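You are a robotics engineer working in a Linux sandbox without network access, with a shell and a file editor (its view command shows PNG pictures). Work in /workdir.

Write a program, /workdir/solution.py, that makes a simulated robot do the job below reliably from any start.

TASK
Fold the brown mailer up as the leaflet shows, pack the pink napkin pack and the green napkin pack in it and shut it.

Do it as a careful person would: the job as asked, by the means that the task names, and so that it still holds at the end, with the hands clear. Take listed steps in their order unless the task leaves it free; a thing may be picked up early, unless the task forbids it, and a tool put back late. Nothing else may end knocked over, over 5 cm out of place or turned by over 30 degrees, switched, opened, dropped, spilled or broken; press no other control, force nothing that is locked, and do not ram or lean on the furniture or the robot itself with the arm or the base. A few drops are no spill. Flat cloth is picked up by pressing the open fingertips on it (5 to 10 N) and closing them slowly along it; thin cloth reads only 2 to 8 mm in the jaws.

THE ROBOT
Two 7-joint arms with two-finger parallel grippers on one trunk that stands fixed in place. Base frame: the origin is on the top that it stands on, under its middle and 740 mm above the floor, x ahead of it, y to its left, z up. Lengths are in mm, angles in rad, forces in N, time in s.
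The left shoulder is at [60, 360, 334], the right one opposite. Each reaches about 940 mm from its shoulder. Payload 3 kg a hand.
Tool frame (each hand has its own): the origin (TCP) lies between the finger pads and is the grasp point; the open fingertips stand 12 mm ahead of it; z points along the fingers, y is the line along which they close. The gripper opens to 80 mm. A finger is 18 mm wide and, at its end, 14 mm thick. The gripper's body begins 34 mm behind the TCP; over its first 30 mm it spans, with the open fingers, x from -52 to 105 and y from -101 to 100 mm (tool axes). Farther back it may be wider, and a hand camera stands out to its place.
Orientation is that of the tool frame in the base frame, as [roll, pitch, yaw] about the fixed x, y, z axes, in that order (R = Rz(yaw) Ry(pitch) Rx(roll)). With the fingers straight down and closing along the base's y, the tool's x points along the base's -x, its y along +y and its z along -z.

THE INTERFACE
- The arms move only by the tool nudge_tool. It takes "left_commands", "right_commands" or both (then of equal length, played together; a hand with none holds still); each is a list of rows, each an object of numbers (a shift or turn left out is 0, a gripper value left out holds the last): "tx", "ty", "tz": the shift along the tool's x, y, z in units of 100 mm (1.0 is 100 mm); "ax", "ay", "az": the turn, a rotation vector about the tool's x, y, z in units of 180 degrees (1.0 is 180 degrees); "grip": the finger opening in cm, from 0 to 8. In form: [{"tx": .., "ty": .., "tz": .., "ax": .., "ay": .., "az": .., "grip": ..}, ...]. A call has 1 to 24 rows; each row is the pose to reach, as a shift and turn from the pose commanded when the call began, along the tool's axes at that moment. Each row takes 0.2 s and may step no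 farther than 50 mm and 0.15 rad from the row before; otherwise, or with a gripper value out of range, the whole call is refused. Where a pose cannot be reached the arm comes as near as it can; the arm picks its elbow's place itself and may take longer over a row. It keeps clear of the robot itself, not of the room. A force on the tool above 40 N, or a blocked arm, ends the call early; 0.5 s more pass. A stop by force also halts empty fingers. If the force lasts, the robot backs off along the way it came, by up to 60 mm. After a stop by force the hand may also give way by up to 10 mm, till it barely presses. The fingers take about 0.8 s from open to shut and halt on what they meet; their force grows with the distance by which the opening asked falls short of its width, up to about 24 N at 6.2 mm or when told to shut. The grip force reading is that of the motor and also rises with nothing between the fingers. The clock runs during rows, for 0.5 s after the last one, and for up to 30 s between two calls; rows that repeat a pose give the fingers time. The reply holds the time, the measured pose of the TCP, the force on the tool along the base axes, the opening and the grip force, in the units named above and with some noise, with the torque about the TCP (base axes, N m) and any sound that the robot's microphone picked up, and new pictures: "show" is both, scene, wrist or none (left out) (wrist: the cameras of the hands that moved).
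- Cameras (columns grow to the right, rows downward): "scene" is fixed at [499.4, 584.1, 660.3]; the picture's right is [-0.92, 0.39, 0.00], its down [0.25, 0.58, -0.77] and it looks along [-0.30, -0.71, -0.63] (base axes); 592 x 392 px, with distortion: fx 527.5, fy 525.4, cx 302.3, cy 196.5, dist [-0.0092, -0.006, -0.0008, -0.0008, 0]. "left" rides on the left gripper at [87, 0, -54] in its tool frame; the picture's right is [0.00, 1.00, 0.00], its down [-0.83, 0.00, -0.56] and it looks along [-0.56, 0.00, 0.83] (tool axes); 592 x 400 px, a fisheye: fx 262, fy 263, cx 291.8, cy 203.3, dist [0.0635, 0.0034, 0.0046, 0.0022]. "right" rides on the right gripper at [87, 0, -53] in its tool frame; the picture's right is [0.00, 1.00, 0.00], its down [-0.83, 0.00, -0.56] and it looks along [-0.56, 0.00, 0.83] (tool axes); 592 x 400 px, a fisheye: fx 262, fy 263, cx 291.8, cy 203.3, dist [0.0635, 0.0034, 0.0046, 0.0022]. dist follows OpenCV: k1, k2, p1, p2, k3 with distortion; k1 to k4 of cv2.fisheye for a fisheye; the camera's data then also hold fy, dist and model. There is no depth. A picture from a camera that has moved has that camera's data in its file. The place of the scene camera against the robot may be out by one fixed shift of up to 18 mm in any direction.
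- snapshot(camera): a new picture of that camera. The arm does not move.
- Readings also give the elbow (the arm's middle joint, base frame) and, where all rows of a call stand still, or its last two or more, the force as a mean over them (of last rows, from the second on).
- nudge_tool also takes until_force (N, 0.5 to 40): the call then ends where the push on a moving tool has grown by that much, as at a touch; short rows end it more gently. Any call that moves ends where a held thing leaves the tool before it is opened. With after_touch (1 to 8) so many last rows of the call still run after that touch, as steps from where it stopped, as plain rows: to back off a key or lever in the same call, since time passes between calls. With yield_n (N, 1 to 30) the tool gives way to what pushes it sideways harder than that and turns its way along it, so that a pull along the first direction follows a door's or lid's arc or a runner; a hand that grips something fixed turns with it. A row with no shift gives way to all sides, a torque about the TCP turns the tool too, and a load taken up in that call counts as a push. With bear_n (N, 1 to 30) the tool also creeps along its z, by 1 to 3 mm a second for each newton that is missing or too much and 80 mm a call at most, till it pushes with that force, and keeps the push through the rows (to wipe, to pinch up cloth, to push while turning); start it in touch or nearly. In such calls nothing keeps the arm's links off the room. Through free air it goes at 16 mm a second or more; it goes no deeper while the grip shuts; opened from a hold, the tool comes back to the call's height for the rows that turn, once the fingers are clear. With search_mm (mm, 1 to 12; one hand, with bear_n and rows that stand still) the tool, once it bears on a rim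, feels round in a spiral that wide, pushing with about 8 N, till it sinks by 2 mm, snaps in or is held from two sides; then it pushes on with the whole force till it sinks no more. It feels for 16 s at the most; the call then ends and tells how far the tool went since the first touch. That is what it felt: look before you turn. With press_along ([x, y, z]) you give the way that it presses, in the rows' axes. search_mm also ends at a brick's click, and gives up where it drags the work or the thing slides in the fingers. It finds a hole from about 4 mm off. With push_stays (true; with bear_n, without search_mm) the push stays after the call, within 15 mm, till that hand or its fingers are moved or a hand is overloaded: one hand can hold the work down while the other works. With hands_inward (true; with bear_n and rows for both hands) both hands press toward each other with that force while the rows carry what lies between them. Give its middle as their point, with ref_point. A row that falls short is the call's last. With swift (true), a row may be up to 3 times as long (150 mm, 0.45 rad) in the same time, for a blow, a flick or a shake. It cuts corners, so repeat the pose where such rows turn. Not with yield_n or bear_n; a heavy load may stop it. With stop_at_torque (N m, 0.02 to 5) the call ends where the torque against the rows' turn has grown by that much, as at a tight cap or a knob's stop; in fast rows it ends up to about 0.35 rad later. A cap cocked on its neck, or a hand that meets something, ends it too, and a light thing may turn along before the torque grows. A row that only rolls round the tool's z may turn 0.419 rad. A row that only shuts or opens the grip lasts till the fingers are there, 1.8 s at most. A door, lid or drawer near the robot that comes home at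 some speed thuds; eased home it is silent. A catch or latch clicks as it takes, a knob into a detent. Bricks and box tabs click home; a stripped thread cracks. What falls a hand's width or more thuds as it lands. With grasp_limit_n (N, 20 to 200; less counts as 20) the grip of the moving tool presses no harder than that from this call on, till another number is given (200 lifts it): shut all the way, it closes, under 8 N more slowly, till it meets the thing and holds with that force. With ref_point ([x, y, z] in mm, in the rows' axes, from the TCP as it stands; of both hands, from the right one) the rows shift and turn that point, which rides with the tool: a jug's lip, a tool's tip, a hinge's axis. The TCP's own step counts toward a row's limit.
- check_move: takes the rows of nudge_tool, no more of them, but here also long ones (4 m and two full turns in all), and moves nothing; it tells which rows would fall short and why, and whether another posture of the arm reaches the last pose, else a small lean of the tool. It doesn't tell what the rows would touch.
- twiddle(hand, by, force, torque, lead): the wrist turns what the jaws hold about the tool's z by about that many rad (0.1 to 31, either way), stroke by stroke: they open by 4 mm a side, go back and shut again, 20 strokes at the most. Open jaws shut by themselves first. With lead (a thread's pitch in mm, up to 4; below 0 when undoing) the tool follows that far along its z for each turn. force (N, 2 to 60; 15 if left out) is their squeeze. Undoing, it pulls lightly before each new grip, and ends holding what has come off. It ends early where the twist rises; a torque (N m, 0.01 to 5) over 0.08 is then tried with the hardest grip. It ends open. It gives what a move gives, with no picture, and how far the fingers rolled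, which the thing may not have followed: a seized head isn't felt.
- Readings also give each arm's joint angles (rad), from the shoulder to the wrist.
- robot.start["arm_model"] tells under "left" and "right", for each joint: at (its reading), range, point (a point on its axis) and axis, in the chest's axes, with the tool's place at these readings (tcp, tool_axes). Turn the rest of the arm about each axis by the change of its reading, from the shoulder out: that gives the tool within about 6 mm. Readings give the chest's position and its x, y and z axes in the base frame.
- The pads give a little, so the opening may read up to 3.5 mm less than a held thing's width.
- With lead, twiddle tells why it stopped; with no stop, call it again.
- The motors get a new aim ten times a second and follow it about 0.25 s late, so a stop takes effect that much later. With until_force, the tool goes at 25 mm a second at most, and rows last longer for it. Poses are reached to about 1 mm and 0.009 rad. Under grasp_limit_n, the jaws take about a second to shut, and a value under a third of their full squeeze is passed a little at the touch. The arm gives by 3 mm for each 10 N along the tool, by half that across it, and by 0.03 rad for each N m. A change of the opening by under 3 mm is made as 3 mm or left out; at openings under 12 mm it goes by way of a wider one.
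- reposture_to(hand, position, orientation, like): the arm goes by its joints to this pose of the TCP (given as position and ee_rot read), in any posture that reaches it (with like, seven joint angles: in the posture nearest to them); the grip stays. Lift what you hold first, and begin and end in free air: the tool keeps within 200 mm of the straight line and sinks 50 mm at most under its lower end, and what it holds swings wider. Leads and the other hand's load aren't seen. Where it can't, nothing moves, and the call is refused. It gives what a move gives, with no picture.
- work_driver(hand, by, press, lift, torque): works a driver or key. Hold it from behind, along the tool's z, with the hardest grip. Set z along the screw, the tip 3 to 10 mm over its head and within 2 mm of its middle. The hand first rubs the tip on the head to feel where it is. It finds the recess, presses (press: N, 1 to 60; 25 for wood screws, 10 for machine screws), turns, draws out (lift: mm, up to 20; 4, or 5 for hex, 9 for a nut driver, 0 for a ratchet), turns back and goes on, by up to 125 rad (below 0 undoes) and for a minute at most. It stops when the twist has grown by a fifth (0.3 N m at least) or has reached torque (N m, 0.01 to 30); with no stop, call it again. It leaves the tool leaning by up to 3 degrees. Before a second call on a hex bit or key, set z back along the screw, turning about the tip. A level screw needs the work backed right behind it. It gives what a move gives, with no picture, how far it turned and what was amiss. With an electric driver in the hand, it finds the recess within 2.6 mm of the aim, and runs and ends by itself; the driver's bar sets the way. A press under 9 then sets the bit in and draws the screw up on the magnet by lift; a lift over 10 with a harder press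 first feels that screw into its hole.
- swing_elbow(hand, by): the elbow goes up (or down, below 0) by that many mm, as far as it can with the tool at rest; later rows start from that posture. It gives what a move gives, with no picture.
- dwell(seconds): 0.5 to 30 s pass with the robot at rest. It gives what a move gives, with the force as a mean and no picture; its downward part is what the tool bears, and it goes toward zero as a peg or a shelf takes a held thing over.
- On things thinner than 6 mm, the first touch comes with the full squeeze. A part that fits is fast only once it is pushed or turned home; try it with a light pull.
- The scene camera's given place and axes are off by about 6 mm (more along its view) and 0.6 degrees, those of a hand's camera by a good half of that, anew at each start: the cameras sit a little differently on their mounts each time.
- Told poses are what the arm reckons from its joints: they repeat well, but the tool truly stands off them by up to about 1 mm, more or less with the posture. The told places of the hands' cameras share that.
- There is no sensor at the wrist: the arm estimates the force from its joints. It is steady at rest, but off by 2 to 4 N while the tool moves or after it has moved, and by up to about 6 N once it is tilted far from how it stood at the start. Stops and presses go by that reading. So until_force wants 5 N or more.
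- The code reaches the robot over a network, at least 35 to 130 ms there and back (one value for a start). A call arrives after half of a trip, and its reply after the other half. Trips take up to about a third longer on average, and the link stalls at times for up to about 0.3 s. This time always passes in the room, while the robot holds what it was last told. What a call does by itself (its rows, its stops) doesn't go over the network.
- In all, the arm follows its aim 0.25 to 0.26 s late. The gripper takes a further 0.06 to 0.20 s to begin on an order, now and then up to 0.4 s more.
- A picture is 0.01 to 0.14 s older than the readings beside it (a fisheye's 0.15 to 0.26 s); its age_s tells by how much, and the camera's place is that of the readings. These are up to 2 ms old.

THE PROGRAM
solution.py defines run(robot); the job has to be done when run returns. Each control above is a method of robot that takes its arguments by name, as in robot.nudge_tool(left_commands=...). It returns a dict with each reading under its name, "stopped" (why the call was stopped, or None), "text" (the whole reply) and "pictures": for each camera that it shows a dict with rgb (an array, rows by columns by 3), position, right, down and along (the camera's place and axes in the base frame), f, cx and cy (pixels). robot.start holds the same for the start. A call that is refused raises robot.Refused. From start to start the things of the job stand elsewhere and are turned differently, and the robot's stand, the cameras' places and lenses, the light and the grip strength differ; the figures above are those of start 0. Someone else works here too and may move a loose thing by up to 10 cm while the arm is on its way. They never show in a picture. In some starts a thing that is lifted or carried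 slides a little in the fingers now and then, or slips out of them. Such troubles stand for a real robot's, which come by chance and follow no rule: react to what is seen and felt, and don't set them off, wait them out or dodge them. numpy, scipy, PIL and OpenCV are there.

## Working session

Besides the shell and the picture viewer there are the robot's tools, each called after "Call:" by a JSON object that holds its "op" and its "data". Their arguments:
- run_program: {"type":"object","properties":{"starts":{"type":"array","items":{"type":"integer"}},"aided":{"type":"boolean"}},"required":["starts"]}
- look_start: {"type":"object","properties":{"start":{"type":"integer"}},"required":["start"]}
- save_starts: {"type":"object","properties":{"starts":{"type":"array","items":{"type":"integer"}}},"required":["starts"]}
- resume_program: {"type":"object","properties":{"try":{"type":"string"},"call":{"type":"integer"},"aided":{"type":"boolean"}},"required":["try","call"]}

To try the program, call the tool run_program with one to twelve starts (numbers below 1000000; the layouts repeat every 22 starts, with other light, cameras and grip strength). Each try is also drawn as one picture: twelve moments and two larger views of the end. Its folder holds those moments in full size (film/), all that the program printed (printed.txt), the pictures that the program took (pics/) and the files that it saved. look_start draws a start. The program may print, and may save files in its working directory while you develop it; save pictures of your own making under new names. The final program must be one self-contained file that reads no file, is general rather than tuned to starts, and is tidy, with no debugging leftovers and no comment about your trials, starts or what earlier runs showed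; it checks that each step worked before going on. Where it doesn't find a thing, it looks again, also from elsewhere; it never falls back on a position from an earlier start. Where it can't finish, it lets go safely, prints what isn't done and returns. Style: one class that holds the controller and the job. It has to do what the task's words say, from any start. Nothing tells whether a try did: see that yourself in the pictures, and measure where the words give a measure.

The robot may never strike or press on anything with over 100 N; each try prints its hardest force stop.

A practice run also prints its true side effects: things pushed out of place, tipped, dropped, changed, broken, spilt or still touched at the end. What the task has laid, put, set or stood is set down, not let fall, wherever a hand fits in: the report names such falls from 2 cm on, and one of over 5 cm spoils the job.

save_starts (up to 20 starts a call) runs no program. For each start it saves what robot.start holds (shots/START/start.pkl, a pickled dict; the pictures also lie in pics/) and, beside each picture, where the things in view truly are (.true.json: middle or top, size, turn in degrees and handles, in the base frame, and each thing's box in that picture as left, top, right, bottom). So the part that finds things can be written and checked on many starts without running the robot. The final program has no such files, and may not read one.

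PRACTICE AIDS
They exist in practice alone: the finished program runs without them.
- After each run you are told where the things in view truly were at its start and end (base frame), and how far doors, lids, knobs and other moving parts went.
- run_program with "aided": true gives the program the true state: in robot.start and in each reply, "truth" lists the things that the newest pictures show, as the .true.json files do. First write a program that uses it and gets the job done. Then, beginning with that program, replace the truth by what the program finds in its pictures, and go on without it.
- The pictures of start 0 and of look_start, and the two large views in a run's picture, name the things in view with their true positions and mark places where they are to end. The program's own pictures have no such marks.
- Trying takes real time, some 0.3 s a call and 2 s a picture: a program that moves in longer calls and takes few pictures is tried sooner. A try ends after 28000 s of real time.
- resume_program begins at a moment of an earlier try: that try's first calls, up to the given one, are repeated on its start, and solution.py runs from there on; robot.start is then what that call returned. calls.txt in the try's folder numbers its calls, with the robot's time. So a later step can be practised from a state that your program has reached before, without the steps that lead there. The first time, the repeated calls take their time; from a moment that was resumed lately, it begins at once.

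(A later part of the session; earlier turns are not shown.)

```bash
cd /workdir/dev; cat parts/1_head.py parts/2_arm.py parts/3_move.py
```

```text
"""Fold a roll-end mailer, pack two napkin packs in it and shut it, with two arms.

Lengths are in mm, joint angles in rad and all other angles in degrees. Poses are 4 x 4
matrices. The mailer's frame lies under the middle of its base, y towards the lid, z up.
A stroke is a list of legs, and a leg is a list of (tool pose, finger opening).
"""
import itertools
from collections import namedtuple
from contextlib import contextmanager

import cv2
import numpy as np
from scipy.ndimage import map_coordinates
from scipy.optimize import least_squares
from scipy.sparse.csgraph import dijkstra
from scipy.spatial.transform import Rotation

HANDS = ("left", "right")
OTHER = {"left": "right", "right": "left"}
SIDES = {"left": -1, "right": 1}
UP = np.array([0.0, 0.0, 1.0])
EYE = np.eye(4)
FLIP_X = np.diag([-1.0, 1, 1, 1])
FLIP_Y = np.diag([1.0, -1, 1, 1])


def unit(vector):
    vector = np.asarray(vector, float)
    return vector / np.linalg.norm(vector, axis=-1, keepdims=True)


def cos_sin(angle):
    return np.cos(np.radians(angle)), np.sin(np.radians(angle))


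def pose(point=(0, 0, 0), turn=(0, 0, 0)):
    """The pose with this origin and rotation vector."""
    result = np.eye(4)
    result[:3, :3] = cv2.Rodrigues(np.radians(np.array(turn, float)))[0]
    result[:3, 3] = point
    return result


def about(point, turn):
    """A turn about an axis through a point."""
    return pose(point, turn) @ pose(np.negative(point))


def lying(place):
    """Poses on the table for places (..., 3) given as x, y and yaw."""
    place = np.asarray(place, float)
    cos, sin = cos_sin(place[..., 2])
    result = np.tile(EYE, place.shape[:-1] + (1, 1))
    result[..., 0, 0] = result[..., 1, 1] = cos
    result[..., 1, 0], result[..., 0, 1] = sin, -sin
    result[..., :2, 3] = place[..., :2]
    return result


def carry(frame, points):
    """Points (n, 3) of one or more frames, in the frames' parent."""
    return points @ frame[..., :3, :3].swapaxes(-1, -2) + frame[..., None, :3, 3]


def grid(*axes):
    return np.array(list(itertools.product(*axes)), float)


def wrap(angle):
    return (angle + 180) % 360 - 180


def effort(places, other):
    """How far places (..., 3) are from another one; a degree counts as much as a mm."""
    return np.linalg.norm((places - other)[..., :2], axis=-1) + np.abs(wrap(places[..., 2] - other[2]))


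def tool(tip, along, camera):
    """The tool pose with the middle of the fingertips at tip."""
    along = unit(along)
    camera = unit(camera - along * (along @ camera))
    result = np.eye(4)
    result[:3] = np.column_stack([camera, np.cross(along, camera), along, tip - 12 * along])
    return result


def jaws(point, lean, toward, camera, across=0):
    """A hand that closes along toward and leans that way; point lies across from its tips' middle."""
    toward = np.array([*toward, 0.0])
    cos, sin = cos_sin(lean)
    tip = np.asarray(point) - across * (cos * toward - sin * UP)
    return tool(tip, -sin * toward - cos * UP, camera * np.cross(toward, UP))


def tipped(point, lean, toward):
    """A hand that has its camera on the side toward and leans that way."""
    toward = np.array([*toward, 0.0])
    cos, sin = cos_sin(lean)
    return tool(np.asarray(point, float), -sin * toward - cos * UP, toward)


def shifted(leg, x=0, y=0, z=0, gap=None):
    """A leg of one pose: the last pose of leg, shifted."""
    return [(pose((x, y, z)) @ leg[-1][0], leg[-1][1] if gap is None else gap)]


def mirrored(stroke, side):
    """A stroke written for the mailer's right side, on the given side."""
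    return [[(FLIP_X @ aim @ FLIP_Y if side < 0 else aim, gap) for aim, gap in leg] for leg in stroke]


def distance(first, second):
    """The shift and the turn between two poses."""
    cos = (np.trace(first[:3, :3].T @ second[:3, :3]) - 1) / 2
    return np.linalg.norm(second[:3, 3] - first[:3, 3]), np.degrees(np.arccos(np.clip(cos, -1, 1)))


def between(first, second, step, turn):
    """Evenly spaced poses after first, up to second."""
    count = int(max(1, np.ceil(np.max(np.divide(distance(first, second), (step, turn))))))
    swing = Rotation.from_matrix(first[:3, :3].T @ second[:3, :3]).as_rotvec(degrees=True)
    shift = second[:3, 3] - first[:3, 3]
    return [pose(shift * share) @ first @ pose(turn=swing * share)
            for share in np.arange(1, count + 1) / count]


# The right arm (the left one is its mirror image): joints, and balls that stand for its links.
SHOULDER = np.array([60.0, -360.0, 0.0])
LOWEST = np.array([-2.862, -1.728, -2.862, 0.105, -2.862, -0.576, -3.648])
HIGHEST = np.array([2.862, 1.728, 2.862, 3.037, 2.862, 3.124, 2.077])
JOINT_SIGN = np.array([1.0, 1, 1, -1, 1, -1, 1])
JOINT_ZERO = np.array([0, 0, 0, 0, 0, np.pi, np.pi / 4])
LINKS = [pose(turn=(twist, 0, 0)) @ pose((length, 0, offset)) for length, twist, offset in (
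    (0, 0, 334), (0, -90, 0), (0, 90, 316), (82.5, 90, 0), (-82.5, -90, 384), (0, 90, 0), (88, 90, 0))]
FLANGE = pose((0, 0, 207.2), (0, 0, 135))
BALLS = np.array([  # link, x, y, z, radius
    (0, 0, 0, 30, 80), (0, 0, 0, 110, 62), (0, -90, 0, 20, 85),
    (1, 0, 0, -150, 57), (1, 0, -40, -75, 62), (1, 0, -75, 0, 66),
    (2, 0, 0, 0, 60), (2, 0, 0, 75, 66), (2, 0, -75, 40, 62), (2, 0, -170, 0, 57),
    (3, 0, 0, -90, 57), (3, 41, 30, -45, 62), (3, 82, 60, 0, 64),
    (4, 0, 0, 60, 64), (4, -41, 55, 30, 62), (4, -82, 115, 0, 57),
    (5, 0, 10, -215, 57), (5, 0, 45, -165, 44), (5, 0, 76, -120, 35), (5, 0, 95, -70, 38),
    (5, 0, 70, 0, 54), (5, 0, 97, -5, 50),
    (6, 0, 0, 5, 57), (6, 44, 15, 0, 54), (6, 88, -15, 0, 50), (6, 88, 45, 0, 51),
    (7, 0, 0, 78, 49), (7, 55, 55, 84, 24),
    (8, 0, 0, -70, 38), (8, 0, 36, -70, 38), (8, 0, -36, -70, 38), (8, 0, 70, -58, 34),
    (8, 0, -70, -58, 34), (8, 0, 72, -80, 34), (8, 0, -72, -80, 34), (8, -40, 0, -70, 26),
    (8, 94, 0, -70, 21), (8, 62, 0, -84, 15), (8, 0, 0, -10, 24),
    (8, 0, 45, -8, 22), (8, 0, -45, -8, 22)], float)
BALL_LINK, BALL_RADIUS = BALLS[:, 0].astype(int), BALLS[:, 4]
BALL_CENTRE = np.column_stack([BALLS[:, 1:4], np.ones(len(BALLS))])
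ROOT, OUTER, WRIST, HAND = BALL_LINK <= 2, BALL_LINK >= 3, BALL_LINK >= 5, BALL_LINK == 8
SWIVELS = (0, -0.35, 0.35, -0.7, 0.7, -1.1, 1.1, -1.5, 1.5)
HOME = tipped((170, -750, 330), 0, (-1, 0))
LENS = np.array([87.0, 0.0, -54.0])  # a hand's camera, in the tool's frame
AMPLE = 22  # a clearance that needs no bettering
DEMANDS = (33, 2), (15, 6), (5, 12)  # clearances that a way should keep, and how much less at its ends
TALLEST = 270  # nothing on the table is taller
JUT = 20  # a fingertip gets under card that juts this far over the table's edge
INLAND = [(0, 0, 55)]  # the middle of the folded mailer keeps this far from the table's edge
BACKED = [(-70, -59, 20)]  # the table lies under the hand that holds the front wall
LID_HOLDS = (-8, 16, -1), (-5, 22, 1), (-20, 12, 1), (-45, 0, 1)  # holds on the front wall that clear the wings

# Obstacles are boxes: frame, lowest corner, highest corner.
POST = [(EYE, (-44, -44, 0), (44, 44, 80)), (EYE, (-100, -32, 75), (55, 32, 110)),
        (EYE, (-20, -20, 0), (20, 20, 1000))]
ARM_FEET = [(EYE, (-95, y - 90, 0), (135, y + 90, 300)) for y in (-360, 360)]

# The mailer's blank: for each panel its parent, a point and the axis of its crease, and its outline.
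CARD = 3.0
PANELS = {
    "base": (None, None, None, [(-98.2, -59), (98.2, -59), (98.2, 59), (-98.2, 59)]),
    "front wall": ("base", (0, -59), (-1, 0), [(-94.8, -116.7), (94.8, -116.7), (94.8, -59), (-94.8, -59)]),
    "back wall": ("base", (0, 59), (1, 0), [(-94.8, 59), (94.8, 59), (94.8, 117.7), (-94.8, 117.7)]),
    "lid": ("back wall", (0, 117.7), (1, 0), [(-86, 117.7), (86, 117.7), (86, 232.3), (-86, 232.3)]),
    "tuck": ("lid", (0, 232.3), (1, 0), [(80.5, 232.3), (80.5, 264), (75, 278), (61, 283.3),
                                         (-61, 283.3), (-75, 278), (-80.5, 264), (-80.5, 232.3)])}
EAR = [(94.8, 61.5), (145, 61.5), (148, 64.5), (148, 98), (124, 112), (94.8, 114)]
SIDE_PANELS = {
    "front ear": ("front wall", [(x, -y) for x, y in EAR]),
    "back ear": ("back wall", EAR),
    "outer wall": ("base", [(98.2, -59.3), (157.3, -59.3), (157.3, 59.3), (98.2, 59.3)]),
    "wall top": ("{} outer wall", [(157.3, -55), (164.2, -55), (164.2, 55), (157.3, 55)]),
    "inner wall": ("{} wall top", [(164.2, -55), (219.5, -52.5), (219.5, 52.5), (164.2, 55)]),
    "wing": ("lid", [(86, 121), (98, 125), (113, 136), (126, 152), (134.5, 168), (134.5, 206), (86, 224)])}
PANELS.update({
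    f"{side} {name}": (parent.format(side), (sign * outline[0][0], 0), (0, -sign),
                       [(sign * x, y) for x, y in outline])
    for side, sign in SIDES.items() for name, (parent, outline) in SIDE_PANELS.items()})
LID, TUCK = 114.6, 51.7  # their lengths
SET = 0.595  # the share of its widest fold that a crease keeps
EAR_SET = 70  # an ear folded less than this is in the side wall's way
WING_SET = 83  # a wing folded less than this lands on the side wall
PACK = np.array([105.0, 52.0, 16.0])
GRASPS = [(lean, offset, skew) for lean, offset in ((0, 22), (-25, -25), (-25, 25), (25, 30), (-42, -30))
          for skew in (0, -20, 20)]
COLOURS = ("pink", "green")

# The kinds of pixels, and their tints: log(red / green) and log(blue / green), less the table's.
UNSEEN, TABLE, FLOOR, WHITE, BROWN, PINK, GREEN = range(7)
TINTS = np.array([(0, 0), (0.04, -0.175), (0.19, -0.23), (0.39, -0.5), (0.48, -0.13), (-0.12, -0.45)], np.float32)
ROOM = (TABLE, FLOOR)
FRINGE = 0.8  # a thing's colour spreads by so many pixels past its edge
GOOD_MATCH, FAIR_MATCH = 0.012, 0.06  # shares of a silhouette that a picture may belie
OVERVIEWS = ((70, -600), 180, -4, 450), ((260, -150), 180, 6, 480)  # target, bearing, tilt, distance
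CELL = 2  # the map of the table's plane
MAP = np.stack(np.meshgrid(np.arange(-600, 900, CELL), np.arange(-1100, 1100, CELL), 0, indexing="ij"), -1)[:, :, 0]


# A task: the working hand, the ways to make each of its strokes, the ways in which the other hand may
# hold the mailer meanwhile (none: it rests), the points of the mailer (x, y, how far) that have to lie
# so far inside the table's edge (below 0: outside of it), and the side of the mailer that is worked on.
Task = namedtuple("Task", "hand strokes holds points side", defaults=((), (), None))


class Setback(Exception):
    """A step did not go as it should."""


class MailerJob:
    """The controller and the job."""

    def __init__(self, robot):
        self.robot = robot
        self.reading = dict(robot.start)
        self.aim = {hand: self.measured(hand) for hand in HANDS}
        self.place = None
        self.angles = dict.fromkeys(PANELS, 0.0)
        self.packs = {}
        self.carried = self.grasp = None
        self.doubted = None
        self.shut = False
        self.chance = np.random.default_rng(0)
        self.blank_rings = np.array([self.rings(outline, CARD) for *_, outline in PANELS.values()])
        self.table_tints = {}
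        self.mounts = dict.fromkeys(HANDS, EYE)
        # Until it has been surveyed, the table counts as endless and as covered with tall things.
        self.table = np.array([(1.0, 0.0, 9999.0)])
        self.clutter = np.full(MAP.shape[:2], -999.0)
        self.seen_angles = dict(self.angles)
        self.packed = {}

    # ---------------------------------------------------------------- the arms' model

    @staticmethod
    def link_frames(joints):
        """The frames of the right arm's links and tool for postures (..., 7)."""
        angle = joints * JOINT_SIGN + JOINT_ZERO
        frames = np.empty(joints.shape[:-1] + (9, 4, 4))
        frames[..., 0, :, :] = pose(SHOULDER)
        for index, link in enumerate(LINKS):
            parent = frames[..., index, :, :]
            frame = (parent.reshape(-1, 4) @ link).reshape(parent.shape)
            cos, sin = np.cos(angle[..., index, None]), np.sin(angle[..., index, None])
            frames[..., index + 1, :, 0] = frame[..., 0] * cos + frame[..., 1] * sin
            frames[..., index + 1, :, 1] = frame[..., 1] * cos - frame[..., 0] * sin
            frames[..., index + 1, :, 2:] = frame[..., 2:]
        frames[..., 8, :, :] = frames[..., 7, :, :] @ FLANGE
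        return frames

    @staticmethod
    def as_right(hand, frame):
        return FLIP_Y @ frame @ FLIP_Y if hand == "left" else frame

    def follow(self, hand, joints, goal, rounds=3, free=np.ones(7)):
        """The postures that the arm takes on its way to goal, and by how much they miss it."""
        goal = self.as_right(hand, goal)
        for done in range(rounds + 1):
            frames = self.link_frames(joints)
            tcp = frames[..., 8, :, :]
            shift = goal[..., :3, 3] - tcp[..., :3, 3]
            if done == rounds:
                askew = np.abs(tcp[..., :3, :3] - goal[..., :3, :3]).max((-1, -2))
                return joints, np.linalg.norm(shift, axis=-1) + 100 * askew
            turn = np.cross(tcp[..., :3, :3], goal[..., :3, :3], axis=-2).sum(-1) / 2
            axes = frames[..., 1:8, :3, 2] * (JOINT_SIGN * free)[:, None]
            arms = tcp[..., None, :3, 3] - frames[..., 1:8, :3, 3]
            effect = np.concatenate([np.cross(axes, arms) / 1000, axes], -1)
            wanted = np.concatenate([shift / 1000, turn], -1)[..., None]
            step = (effect @ np.linalg.solve(effect.swapaxes(-1, -2) @ effect + 3e-5 * np.eye(6), wanted))[..., 0]
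            joints = joints + step / np.maximum(1, 2 * np.abs(step).max(-1, keepdims=True))

    def posture(self, hand, goal, swivel):
        """Elbow-up postures for goal, with the upper arm rolled by swivel."""
        own = self.as_right(hand, goal)
        wrist = own[..., :3, 3] - 207 * own[..., :3, 2] - SHOULDER
        reach = np.hypot(wrist[..., 0], wrist[..., 1])
        joints = np.zeros(np.broadcast(reach, swivel).shape + (7,))
        joints[..., 1] = np.clip((reach - 480) / 350, -0.7, 1.2)
        joints[..., 0] = np.arctan2(wrist[..., 1], wrist[..., 0]) - 0.9 * np.asarray(swivel)
        joints[..., 2] = swivel
        joints[..., 3] = np.clip(3.7 - reach / 340, 0.8, 2.8)
        joints[..., 5] = np.pi - joints[..., 1] - joints[..., 3]
        axes = self.link_frames(joints)[..., 8, :3, :3].swapaxes(-1, -2) @ own[..., :3, :3]
        joints[..., 6] = np.arctan2(axes[..., 1, 0] - axes[..., 0, 1], axes[..., 0, 0] + axes[..., 1, 1])
        return self.unwound(self.follow(hand, joints, goal, 9, np.arange(7) != 2)[0])

    @staticmethod
    def unwound(joints):
        middle = (LOWEST[6] + HIGHEST[6]) / 2
        joints[..., 6] = middle + np.radians(wrap(np.degrees(joints[..., 6] - middle)))
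        return joints

    def joints(self, hand):
        return np.array(self.reading[f"{hand}_joint angles"], float)

    def balls(self, hand, joints):
        frames = self.link_frames(joints)[..., BALL_LINK, :3, :]
        return np.einsum("...kij,kj->...ki", frames, BALL_CENTRE) * (1, SIDES[hand], 1)

    @staticmethod
    def ball_gaps(first, second, first_radius=BALL_RADIUS, second_radius=BALL_RADIUS):
< truncated lines 313-383 >
...., 2 or 3) lie inside the table's edges."""
        return (self.table[:, 2] - points[..., :2] @ self.table[:, :2].T).min(-1)

    def room(self, places):
        """How much room the mailer has at these places, and how safely it lies on the table."""
        frames = lying(places)
        points = np.vstack(list(self.outlines(self.angles).values()))
        weight = carry(frames, points.mean(0)[None])[..., 0, :]
        standing = carry(frames, points[points[:, 2] > 8])
        return np.min([self.on_table(weight) - 10, self.on_table(frames[..., :3, 3]) - 10,
                       self.clutter_gap(carry(frames, points), 0),
                       self.box_gap(carry(frames, points), 0, self.pack_boxes()),
                       self.box_gap(standing, 0, POST + ARM_FEET)], 0)

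    # ---------------------------------------------------------------- planning

    @staticmethod
    def landmarks(stroke):
        """Enough poses along a stroke to plan it by."""
        kept = [stroke[0][0][0]]
        for leg in stroke:
            aims = [kept[-1]] + [aim for aim, _ in leg]
            for aim in [aim for pair in zip(aims, aims[1:]) for aim in between(*pair, 25, 7)]:
                if np.max(np.divide(distance(kept[-1], aim), (45, 13))) > 1:
                    kept.append(aim)
            if np.max(np.divide(distance(kept[-1], aims[-1]), (10, 3))) > 1:
                kept.append(aims[-1])
        return np.array(kept)

    def sweep(self, hand, paths, frames, joints=None):
        """Clearance, first posture and balls for tool paths (n, k, 4, 4), for each swivel."""
        if joints is None:
            joints = self.posture(hand, paths[:, None, 0], SWIVELS)
        first, swept, least = joints, [], 999
        arm, boxes = OUTER & ~HAND, self.card_boxes(EYE)
        for index in range(paths.shape[1]):
            joints, miss = self.follow(hand, joints, paths[:, None, index])
            balls = self.balls(hand, joints)
            card = [(frames[:, None, min(index, frames.shape[1] - 1)], low, high) for _, low, high in boxes]
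            least = np.minimum(least, np.min([
                self.clearance(joints, balls), np.where(miss > 3, -miss, 999),
                self.box_gap(balls[..., arm, :], BALL_RADIUS[arm], card) + 6], 0))
            swept.append(balls)
        return least, first, np.stack(swept, 2)

    def solo_sweep(self, hand, paths, frames, joints=None):
        """A sweep while the other arm rests."""
        least, first, swept = self.sweep(hand, paths, frames, joints)
        return np.minimum(least, self.apart(swept, self.balls(OTHER[hand], self.home_posture())).min(-1)), first, swept

    def options(self, hand, frames, ways):
        """Sweeps of all ways to make a stroke, as (clearance, way, first posture, balls)."""
        found = []
        for way in ways:
            least, first, swept = self.sweep(hand, frames[:, None] @ self.landmarks(way), frames[:, None])
            least = np.minimum(least, 1.5 * AMPLE) - 2 * np.abs(SWIVELS)
            found += [(least[:, index], way, first[:, index], swept[:, index]) for index in range(len(SWIVELS))]
        return found

    def plan(self, frames, task):
        """The clearance that a task leaves at each frame, and the best choices at the first one."""
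        hand, strokes, holds = task[:3]
        work = [self.options(hand, frames, ways) for ways in strokes]
        resting = self.balls(OTHER[hand], self.home_posture())
        holders = self.options(OTHER[hand], frames, holds) or [
            (np.full(len(frames), 999.0), None, [None], np.tile(resting, (len(frames), 1, 1, 1)))]
        best, chosen = np.full(len(frames), -999.0), None
        for least, hold, hold_posture, hold_balls in holders:
            least, choice = np.minimum(least, self.jut(frames, task)), [(hold, hold_posture[0])]
            for options in work:
                top, pick = np.full(len(frames), -999.0), None
                for own, way, posture, balls in options:
                    value = np.minimum(own, least)
                    live = value > np.maximum(top, best)
                    if live.any():
                        gap = self.apart(balls[live], hold_balls[live, -1:]).min(1)
                        value[live] = np.minimum(value[live], gap)
                        if live[0] and value[0] > top[0]:
                            pick = (way, posture[0])
                        top[live] = np.maximum(top[live], value[live])
                least = np.minimum(least, top)
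                choice.append(pick)
            if least[0] > best[0]:
                chosen = choice
            best = np.maximum(best, least)
        return best, chosen

    @staticmethod
    def tasks(sides, strokes, holds, points):
        """A task that is written for the mailer's right side, on these sides and for either hand."""
        return [Task(hand, [[mirrored(way, SIDES[side]) for way in ways] for ways in strokes],
                     [mirrored(hold, SIDES[side]) for hold in holds], np.multiply(points, (SIDES[side], 1, 1)), side)
                for side in sides for hand in HANDS]

    @staticmethod
    def sketch(task):
        """A task cut down to one pose for each way, which is quick to plan."""
        return task._replace(strokes=[[[way[len(way) // 2][-1:]] for way in ways] for ways in task.strokes],
                             holds=[[hold[-1][-1:]] for hold in task.holds])

    def jut(self, frames, task):
        """By how much a task's points lie farther inside the table's edge than they must, or outside."""
        points = np.reshape(task.points, (-1, 3))
        spare = np.sign(points[:, 2]) * (self.on_table(carry(frames, points * (1, 1, 0))) - points[:, 2])
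        return spare.min(1, initial=2 * AMPLE)

    def grasp_plan(self, hand, colour, grasps):
        """The clearance, stroke and first posture of the best way, however odd, to take up a pack."""
        frame, mailer = lying(self.packs[colour]), lying(self.place)
        boxes = self.card_boxes(mailer)
        best = (-999, None, None)
        for (lean, offset, skew), end in itertools.product(grasps, (1, -1)):
            oddness = abs(lean) / 3 + abs(skew) / 4
            if 1.5 * AMPLE - oddness < best[0] + 4:
                continue
            stroke = self.pick_stroke(end, lean, offset, skew)
            path = frame @ self.landmarks(stroke)
            seeds = np.tile(self.posture(hand, path[0], 0), (75, 1))
            swing, seeds[:, 2], seeds[:, 4] = grid((-1.1, 0, 1.1), (-1.1, -0.5, 0, 0.5, 1.1), (-2.2, -1, 0, 1, 2.2)).T
            seeds[:, 0] += swing
            seeds[:, 3] = np.minimum(seeds[:, 3], 2.8)
            seeds = self.unwound(self.follow(hand, seeds, path[0], 20)[0])
            least, _, swept = self.solo_sweep(hand, path[None], mailer[None, None], seeds[None])
            least = np.minimum(least[0], self.box_gap(swept[0][..., HAND, :], BALL_RADIUS[HAND], boxes).min(-1) + 10)
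            score = np.minimum(least, 1.5 * AMPLE) - np.abs(seeds[:, [2, 4]]) @ (2, 3) - oddness
            if least[score.argmax()] > 0 and score.max() > best[0]:
                best = (score.max(), stroke, seeds[score.argmax()])
        return best

    def home_posture(self):
        return self.posture("right", HOME, 0)

    # ---------------------------------------------------------------- moving

    def call(self, control, **arguments):
        reply = getattr(self.robot, control)(**arguments)
        self.reading.update(reply)
        return reply

    def measured(self, hand):
        turn = Rotation.from_euler("xyz", self.reading[f"{hand}_ee_rot"]).as_rotvec(degrees=True)
        return pose(self.reading[f"{hand}_position"], turn)

    def opening(self, hand):
        return self.reading[f"{hand}_gripper_width"]

    def wait(self, seconds):
        self.call("dwell", seconds=seconds)

    def move(self, hand, leg, step=40, turn=8, frame=None, laden=False, **options):
        """Take the tool along a leg (of the mailer's frame, unless told), by such steps a row.

        Gives what was heard. Unless the hand is laden, card may come and go between its fingers.
        """
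        frame = lying(self.place) if frame is None else frame
        rows = [(self.aim[hand], None)]
        for aim, gap in leg:
            rows += [(part, gap) for part in between(rows[-1][0], frame @ aim, step, turn)]
        rows, heard = rows[1:], ""
        while rows:
            batch = rows[:24]
            reply = self.call("nudge_tool", **{f"{hand}_commands": [self.row(hand, *row) for row in batch]}, **options)
            heard += str(reply.get("heard") or "")
            stop = reply["stopped"]
            if stop:
                self.aim[hand] = self.measured(hand)
                if laden or "left the tool" not in stop:
                    raise Setback(f"the {hand} hand was {stop}")
                rows = rows[np.argmin([sum(distance(self.aim[hand], aim)) for aim, _ in batch]):]
                continue
            self.aim[hand], rows = batch[-1][0], rows[24:]
            give = 5 + 0.4 * np.linalg.norm(reply[f"{hand}_contact_force"])
            if distance(self.aim[hand], self.measured(hand))[0] > give:
                self.aim[hand] = self.measured(hand)
                raise Setback(f"the {hand} hand fell short of its aim")
        return heard

    def row(self, hand, aim, gap):
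        change = np.linalg.inv(self.aim[hand]) @ aim
        turn = Rotation.from_matrix(change[:3, :3]).as_rotvec() / np.pi
        row = dict(zip(("tx", "ty", "tz", "ax", "ay", "az"), map(float, [*change[:3, 3] / 100, *turn])))
        return row if gap is None else {**row, "grip": float(gap) / 10}

    def grip(self, hand, gap, **options):
        return self.move(hand, [(self.aim[hand], gap)], frame=EYE, **options)

    def rise(self, hand, height):
        self.move(hand, shifted([(self.aim[hand], None)], z=height), step=25, frame=EYE)

    def waypoints(self, hand, start, goal):
        """Postures that a way may pass: some near its ends, and some high over the table."""
        ends = self.as_right(hand, self.link_frames(np.array([start, goal]))[:, 8])
        lifts = np.array([pose(lift) for lift in ((0, 0, 80), (0, 0, 170), (80, 0, 170), (-60, 0, 170), (0, 80, 170),
                                                  (0, -80, 170), (120, 0, 20), (200, 0, 90), (140, 0, 250))])
        lifted = [self.follow(hand, np.tile(joints, (len(lifts), 1)), lifts @ end, 6)[0]
                  for joints, end in zip((start, goal), ends)]
        aloft = np.array([tipped((x, -SIDES[hand] * y, 360), 0, (-1, 0)) for x, y in grid((330, 480), (0, 250, 500))])
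        high = np.vstack([self.posture(hand, aloft, swivel) for swivel in {0, round(goal[2]), round(start[2])}]
                         + [self.home_posture()])
        rolled = [np.append(joints[:6], roll) for joints in high for roll in (start[6], goal[6])]
        return np.vstack([*lifted, rolled])

    def route(self, hand, goal):
        """Postures that lead from the present one to goal, clear of everything."""
        start = self.joints(hand)
        boxes = self.pack_boxes(self.carried) + ([] if self.place is None else self.card_boxes(lying(self.place)))
        other = self.balls(OTHER[hand], self.joints(OTHER[hand]))

        def gaps(joints):
            balls = self.balls(hand, joints)
            return np.stack([self.clearance(joints, balls), self.ball_gaps(balls, other).min((-1, -2)),
                             self.box_gap(balls[:, OUTER], BALL_RADIUS[OUTER] + 45 * bool(self.carried), boxes),
                             self.table_gap(balls, HAND) - 10], -1), balls[:, HAND].mean(1)

        def grade(joints):
            """How many of the demands postures fail; near the way's tight ends, less is asked of them."""
            found, points = gaps(joints)
            away = np.linalg.norm(points[:, None] - end_points, axis=-1)
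            expected = (end_gaps + 0.12 * away[..., None]).min(1)
            return sum((found < np.minimum(expected - give, wanted)).any(1) for wanted, give in DEMANDS)

        end_gaps, end_points = gaps(np.array([start, goal]))
        nodes = np.vstack([start, goal, self.waypoints(hand, start, goal)])
        for _ in range(4):
            grades = grade(nodes)
            grades = np.maximum(grades, grades[:, None])
            length, checked = np.abs(nodes[:, None] - nodes).max(-1) + 0.8, set()
            while len(checked) < 400:
                total, before = dijkstra(length + np.take((0, 4, 12, np.inf), grades), indices=0, return_predecessors=True)
                if np.isinf(total[1]):
                    break
                way = [1]
                while way[0]:
                    way.insert(0, before[way[0]])
                pair = next((pair for pair in list(zip(way, way[1:]))[::-1] if pair not in checked), None)
                if not pair:
                    return nodes[way]
                checked.add(pair)
                grades[pair] = grade(np.linspace(*nodes[list(pair)], int(length[pair] * 24) - 16)).max()
            more = np.repeat([start, goal], 60, 0) + self.chance.normal(0, 0.3, (120, 7))
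            nodes = np.vstack([nodes, more[grade(more) < 2]])
        raise Setback(f"the {hand} arm finds no free way")

    def take_posture(self, hand, joints, like=None):
        aim = self.as_right(hand, self.link_frames(joints)[8])
        try:
            reply = self.call("reposture_to", hand=hand, position=aim[:3, 3].tolist(),
                              orientation=Rotation.from_matrix(aim[:3, :3]).as_euler("xyz").tolist(),
                              like=(joints if like is None else like).tolist())
        except self.robot.Refused:
            self.move(hand, [(aim, None)], frame=EYE)
            return
        self.aim[hand] = self.measured(hand) if reply["stopped"] else aim
        if reply["stopped"]:
            raise Setback(f"the {hand} arm was stopped: {reply['stopped']}")

    def travel(self, hand, goal):
        """Go through free air to a posture, by hops so short that the tool's way is nearly straight."""
        if np.abs(goal - self.joints(hand)).max() < 0.03:
            return
        nodes = self.route(hand, goal)
        for start, end in zip(nodes, nodes[1:]):
            way = self.link_frames(np.linspace(start, end, 7))[:, 8, :3, 3]
            bow = np.linalg.norm(way - np.linspace(way[0], way[-1], 7), axis=1).max()
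            for joints in np.linspace(start, end, int(np.sqrt(bow / 35)) + 2)[1:]:
                self.take_posture(hand, joints)
        error = self.joints(hand) - goal
        if np.abs(error).max() > 0.06:
            self.take_posture(hand, goal, goal - error)

    def resting(self, hand):
        return np.abs(self.joints(hand) - self.home_posture()).max() < 0.25

    def rest(self, *hands):
        for hand in hands:
            if not self.resting(hand):
                self.travel(hand, self.home_posture())
```

```bash
cd /workdir/dev; sed -n 68,145p parts/2_arm.py; echo ......; cat parts/5_strokes.py
```

```text
    @staticmethod
    def ball_gaps(first, second, first_radius=BALL_RADIUS, second_radius=BALL_RADIUS):
        squares = ((first ** 2).sum(-1)[..., None] + (second ** 2).sum(-1)[..., None, :]
                   - 2 * first @ second.swapaxes(-1, -2))
        return np.sqrt(np.maximum(squares, 0)) - first_radius[:, None] - second_radius

    @staticmethod
    def box_gap(points, radius, boxes):
        """The least distance of balls (..., n, 3) from the boxes; below 0 inside."""
        least = np.full(points.shape[:-2], 999.0)
        for frame, low, high in boxes:
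            local = (points - frame[..., None, :3, 3]) @ frame[..., :3, :3]
            out = np.maximum(np.subtract(low, local), local - high)
            gap = np.linalg.norm(np.maximum(out, 0), axis=-1) + np.minimum(out.max(-1), 0) - radius
            least = np.minimum(least, gap.min(-1, initial=999))
        return least

    def table_gap(self, balls, which):
        balls = balls[..., which, :]
        return (np.hypot(np.minimum(self.on_table(balls), 0), np.maximum(balls[..., 2], 0)) - BALL_RADIUS[which]).min(-1)

    def clutter_gap(self, points, radius):
        """The least distance of balls (..., n, 3) from what else stands on the table."""
        cell = np.clip((points[..., :2] - MAP[0, 0, :2]) / CELL, 0, np.subtract(MAP.shape[:2], 1)).astype(int)
        beside, above = self.clutter[cell[..., 0], cell[..., 1]], points[..., 2] - TALLEST
        inside = np.minimum(np.maximum(beside, above), 0)
        return (np.hypot(np.maximum(beside, 0), np.maximum(above, 0)) + inside - radius).min(-1)

    def clearance(self, joints, balls):
        """How far postures keep from their joints' ends, themselves, the table and the furniture."""
        arm = OUTER & ~HAND
        own = self.ball_gaps(balls[..., WRIST, :], balls[..., ROOT, :], BALL_RADIUS[WRIST], BALL_RADIUS[ROOT])
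        return np.min([400 * np.minimum(joints - LOWEST, HIGHEST - joints).min(-1), own.min((-1, -2)),
                       self.table_gap(balls, arm),
                       self.box_gap(balls[..., OUTER, :], BALL_RADIUS[OUTER], POST),
                       self.clutter_gap(balls[..., OUTER, :], BALL_RADIUS[OUTER])], 0)

    def apart(self, first, second):
        """The distance between the arms; a stroke itself keeps the two hands apart."""
        return (self.ball_gaps(first, second) + 60 * np.outer(HAND, HAND)).min((-1, -2))

    # ---------------------------------------------------------------- the mailer's model

    @staticmethod
    def panel_frames(angles):
        """For each panel, what takes it from the flat blank to its place in the mailer's frame."""
        frames = {None: EYE}
        for name, (parent, point, axis, _) in PANELS.items():
            fold = about((*point, CARD / 2), np.array([*axis, 0]) * angles[name]) if parent else EYE
            frames[name] = frames[parent] @ fold
        return frames

    def outlines(self, angles, step=30):
        """Points round each panel, in the mailer's frame."""
        frames, points = self.panel_frames(angles), {}
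        for name, (*_, outline) in PANELS.items():
            corners = np.array([(x, y, CARD / 2) for x, y in outline])
            points[name] = carry(frames[name], np.vstack([
                np.linspace(start, end, int(np.linalg.norm(end - start) / step) + 1, endpoint=False)
                for start, end in zip(corners, np.roll(corners, -1, 0))]))
        return points

    def card_boxes(self, frame, shrink=0):
        """Boxes round the panels that stand up."""
        return [(frame, points.min(0) + shrink, points.max(0) - shrink)
                for points in self.outlines(self.angles).values() if points[:, 2].max() > 20]

    def pack_boxes(self, but=None):
        return [(lying(place), PACK * (-0.5, -0.5, 0), PACK * (0.5, 0.5, 1))
                for colour, place in self.packs.items() if colour != but]

    def on_table(self, points):
        """How far points (..., 2 or 3) lie inside the table's edges."""
        return (self.table[:, 2] - points[..., :2] @ self.table[:, :2].T).min(-1)

    def room(self, places):
        """How much room the mailer has at these places, and how safely it lies on the table."""
......
    # ---------------------------------------------------------------- strokes

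    @staticmethod
    def view_stroke(target, bearing, tilt, away):
        """Look at a point from so far away, from that bearing and so far off the vertical."""
        toward, (cos, sin) = cos_sin(bearing), cos_sin(tilt)
        aim = tipped((0, 0, 0), tilt - 26, toward)
        lens = np.array([*(target + away * sin * np.array(toward)), away * cos])
        return [[(pose(lens - carry(aim, LENS[None])[0]) @ aim, 80)]]

    @staticmethod
    def drag_stroke(start, way, camera):
        """Draw the flat blank along by two fingertips that lean the way they go."""
        down = [(tipped((*start, 4), 20 * camera, camera * unit(way)), 60)]
        end = shifted(down, *way)
        return [shifted(down, z=90), shifted(down, z=8), down, end, shifted(end, z=90)]

    @staticmethod
    def wall_stroke(hinge, out, length, angles, camera):
        """Get a pad under a wall where it juts over the table's edge, and push the wall up."""
        def behind(angle):
            lean = np.interp(angle, (30, 90), (45, 26))
            cos, sin = cos_sin(angle)
            down_cos, down_sin = cos_sin(max(angle, 90 - lean))
            depth = np.interp(angle, (0, 60), (14, 12 + length / 20))
            corner = hinge + np.multiply(out, length * cos - depth * down_cos + 1.5 * sin)
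            return jaws((*corner, 1.5 + length * sin - depth * down_sin - 1.5 * cos), lean, out, camera, 27), 54

        under, *push = [behind(angle) for angle in np.arange(angles[1], angles[0] - 1, -6)[::-1]]
        back = [behind(angle) for angle in np.linspace(angles[1], SET * angles[1] - 8, 6)[1:]]
        aside = np.multiply(out, 40)
        return [shifted([under], *aside, 90), shifted([under], *aside) + [under], push, back + shifted(back, *aside, 55)]

    @staticmethod
    def overfold_stroke(camera):
        """Push the lid over and press the back wall on, against its ears, so that it rests upright."""
        def behind(angle, radius, lean=26):
            cos, sin = cos_sin(angle)
            return jaws((0, 59 + radius * cos + 1.5 * sin, 1.5 + radius * sin - 1.5 * cos), lean, (0, 1), camera, -14), 0

        arc = [behind(angle, 205) for angle in range(56, 137, 10)] + [behind(134, 48, 18)]
        press = [behind(angle, 48, 18) for angle in range(137, 159, 3)]
        return [shifted(arc[:1], z=60), arc[:1], arc + press, press[::-3] + arc[::-1] + shifted(arc[:1], z=60)]

    @staticmethod
    def press_stroke(x, y, camera):
        """Press the blank on the table with the open fingertips."""
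        down = [(tipped((x, y, -4), 0, camera), 80)]
        return [shifted(down, z=100), shifted(down, z=15), shifted(down, z=8), down]

    @staticmethod
    def wall_hold(x, lean, camera=-1):
        """Take the front wall from above."""
        hold = [(tipped((x, -59, 27 + lean / 3), -camera * lean, (camera, 0)), 0)]
        down = shifted(hold, y=-21, z=42, gap=72) + shifted(hold, y=-21, gap=72)
        return [shifted(hold, y=-40, z=75, gap=72), down, shifted(hold, y=-8, gap=34) + shifted(hold, gap=18) + hold, shifted(hold, z=-4)]

    @staticmethod
    def front_ear_stroke():
        def behind(angle):
            cos, sin = cos_sin(angle)
            off = 1.5 + 14 * abs(sin) + 8.75 * abs(cos)
            return tipped((94.8 + 36 * cos + off * sin, -59 + 36 * sin - off * cos, 32), 0, (0, -1)), 0

        start, back = [behind(-22)], [behind(angle) for angle in (130, 110, 90, 62)]
        return [shifted(start, z=55), start, [behind(angle) for angle in range(0, 151, 15)], back + shifted(back, z=55)]

    @staticmethod
    def swing_stroke(hinge, height, widest, lean, gap):
        """Fold a flap at the side of the lid or the back wall forward, turning the hand with it."""
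        def behind(angle, radius=39):
            cos, sin = cos_sin(angle)
            turned_cos, turned_sin = cos_sin(np.clip(angle, 0, 90))
            out, back = np.array([turned_cos, -turned_sin, 0]), np.array([turned_sin, turned_cos, 0])
            touch = np.array([hinge + radius * cos + 1.5 * sin, 62 - radius * sin + 1.5 * cos, height])
            corner = 8 * np.clip((angle - 90) / 15, 0, 1)
            return tipped(touch + (14 + gap / 2) * back + corner * out, np.interp(angle, (45, 90), (27, lean)), out[:2]), gap

        start, back = shifted([behind(-25)], y=13), [behind(angle) for angle in (125, 105, 85, 62)]
        return [shifted(start, x=25, z=45), start, [behind(angle) for angle in np.linspace(-25, widest, 13)],
                back + shifted(back, x=20, y=-20, z=50)]

    @staticmethod
    def roll_stroke(y=-8):
        """Raise the side flap, fold it over the ears and pinch its tabs into their slots."""
        def finger(x, z, lean, gap=0):
            """The outer corner of the leading finger."""
            return jaws((x, y, z), lean, (1, 0), 1, -14 - gap / 2), gap

        def flap(angle, lean):
            cos, sin = cos_sin(angle)
            radius = max(116 - angle / 5, 106)
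            return finger(98.2 + radius * cos, 1.3 + radius * sin, lean)

        def over(angle, radius, lean, gap):
            cos, sin = cos_sin(angle)
            return finger(95 + radius * cos + 1.5 * sin, 63 + radius * sin - 1.5 * cos, lean, gap)

        def pinch(gap, lean, z, ask=None):
            """The outer pad lies on the outer wall; below z = 18 the palm presses on the wall top."""
            point = (99.9 + 18 * max(0, -cos_sin(lean)[1]), y, z)
            return jaws(point, lean, (1, 0), 1, gap / 2), gap if ask is None else ask

        under = [flap(22, 30)]
        lift = [flap(angle, lean) for angle, lean in ((30, 30), (40, 30), (50, 28), (60, 24), (70, 18), (80, 12), (90, 6))]
        fold = [over(*step) for step in ((105, 42, 0, 0), (120, 42, 0, 0), (135, 42, 0, 0), (150, 48, 0, 20),
                                         (165, 48, 0, 45), (178, 48, 0, 70))]
        down = [(jaws((x, y, z), 0, (1, 0), 1), gap) for x, z, gap in ((92, 45, 70), (92, 32, 70), (94.7, 26, 50))]
        squeeze = [pinch(gap, lean, 24) for gap, lean in ((30, -8), (23, -8), (18, 0), (14, 5), (12, 8), (12, 0))]
        lock = ([pinch(12, 0, 15.5)] + [pinch(9.5, 0, 15.5, 0)] * 6 + [pinch(9.5, 0, 9, 0)] + [pinch(12, 0, 9)] * 6
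                + [pinch(16, 0, 9)] * 4)
        loose = [pinch(16, 0, 22)] + shifted(squeeze, gap=44)
        return [shifted(under, x=25, z=60), shifted(under, x=25) + under, lift, fold, down, squeeze, lock, loose,
                shifted(loose, z=70)]

    @staticmethod
    def lid_point(lid, tuck=0, reach=0):
        """The middle of the card so far past the tuck's crease, as y and z."""
        (lid_cos, lid_sin), (cos, sin) = cos_sin(lid), cos_sin(lid + tuck)
        return np.array([59 - LID * lid_sin - reach * sin, 60.2 + LID * lid_cos + reach * cos])

    def kink_stroke(self, camera):
        """Take the tuck between the pads and bend it forward."""
        def held(lid, tuck, gap=0):
            return jaws((50, *self.lid_point(lid, tuck, 24)), lid + tuck, (0, -1), camera), gap

        lid = self.angles["lid"]
        start = [held(lid, -lid, 60)]
        kink = [held(-16 * share, 48 * share) for share in (0.25, 0.5, 0.75, 1)]
        back = [held(4, 26), held(1, 27, 50)]
        return [shifted(start, z=60), start, shifted(start, gap=20) + shifted(start, gap=0), kink,
                back + shifted(back, y=-20, z=60)]

    def tuck_stroke(self, camera):
        """Fold the kinked tuck under the palm."""
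        def palmed(lid, tuck, short=0):
            """The tuck's edge lies on the palm, well ahead of its middle."""
            ahead = np.interp(tuck, (30, 70), (14, 30))
            aim = jaws((0, *self.lid_point(lid, tuck, TUCK)), max(0, lid + tuck - 90), (0, -1), camera, ahead)
            return aim @ pose((0, 0, 46 - short)), 80

        lid, tuck = self.angles["lid"], self.angles["tuck"]
        start = [palmed(lid, tuck, 8)]
        fold = [palmed(np.interp(angle, (tuck, 55), (lid, 9)), angle) for angle in np.linspace(tuck, 116, 9)]
        back = [palmed(7, 88), palmed(4, 66)]
        return [shifted(start, z=60), start, fold, back + shifted(back, z=70)]

    def lid_stroke(self, camera):
        """Pinch tuck and lid together, carry them round till the tuck is in, and press the lid down."""
        def on_tuck(lid, tuck, reach, gap, lean=0):
            touch = self.lid_point(lid, tuck, reach) + 1.5 * np.array(cos_sin(lid + tuck))
            return jaws((0, *touch), lean, (0, -1), camera, gap / 2), gap

        def on_lid(lid, back, gap, lean=0):
            touch = self.lid_point(lid) + back * np.array(cos_sin(lid - 90)) + 1.5 * np.array(cos_sin(lid))
            return jaws((0, *touch), lean, (0, -1), camera, -gap / 2), gap

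        def pinched(lid, lean, tuck=128, reach=33):
            """The pose and the gap, and how far from the crease the rear fingertip lies on the lid."""
            (lid_cos, lid_sin), (cos, sin) = cos_sin(lid - lean), cos_sin(lid + tuck - lean)
            back = (-reach * cos - 1.5 * (sin - lid_sin)) / lid_cos
            aim, gap = on_lid(lid, back, reach * sin + back * lid_sin + 1.5 * (lid_cos - cos), lean)
            return (aim, gap - 2), back

        lid, tuck = self.angles["lid"], self.angles["tuck"]
        start = [on_tuck(lid, tuck, 30, 70)]
        mount = [on_tuck(2, 88, 33, 60), on_tuck(3, 105, 33, 44), on_tuck(5, 118, 33, 33), pinched(8, 0)[0]]
        ride = [pinched(lid, np.clip(lid - 30, 0, 34))[0] for lid in range(12, 73, 3)]
        back = pinched(72, 34)[1]
        loose = [on_lid(73, back, gap, lean) for gap, lean in zip(np.linspace(ride[-1][1] + 4, 70, 12), np.linspace(31, 0, 12))]
        shut = [on_lid(lid, back, 70) for lid in range(75, 93, 2)]
        return [shifted(start, z=50), start, mount, ride, loose, shut, shifted(shut, z=80)]

    @staticmethod
    def pick_stroke(end, lean, offset, skew):
        """Take a pack by its long sides, so far off its middle; a skewed pack turns into line."""
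        down = [(tipped((offset * end, 0, 4 + abs(lean) / 7), lean, np.multiply(end, cos_sin(skew))), 80)]
        return [shifted(down, z=90), shifted(down, z=24), down]

    @staticmethod
    def stow_stroke(x, rear=74.5, low=4, height=21):
        """Bring a pack that reaches so far behind and below the fingertips in along the back wall."""
        down = [(tipped((x, 57.5 - rear, height), 0, (0, -1)), 0)]
        over = shifted(down, z=67 + low - height)
        snug = shifted(down, y=8)
        loose = shifted(snug, y=-1, gap=60)
        return [shifted(over, y=-40, z=45), shifted(over, y=-20) + over, down, snug, loose,
                shifted(loose, z=50) + shifted(loose, y=-40, z=95)]
```

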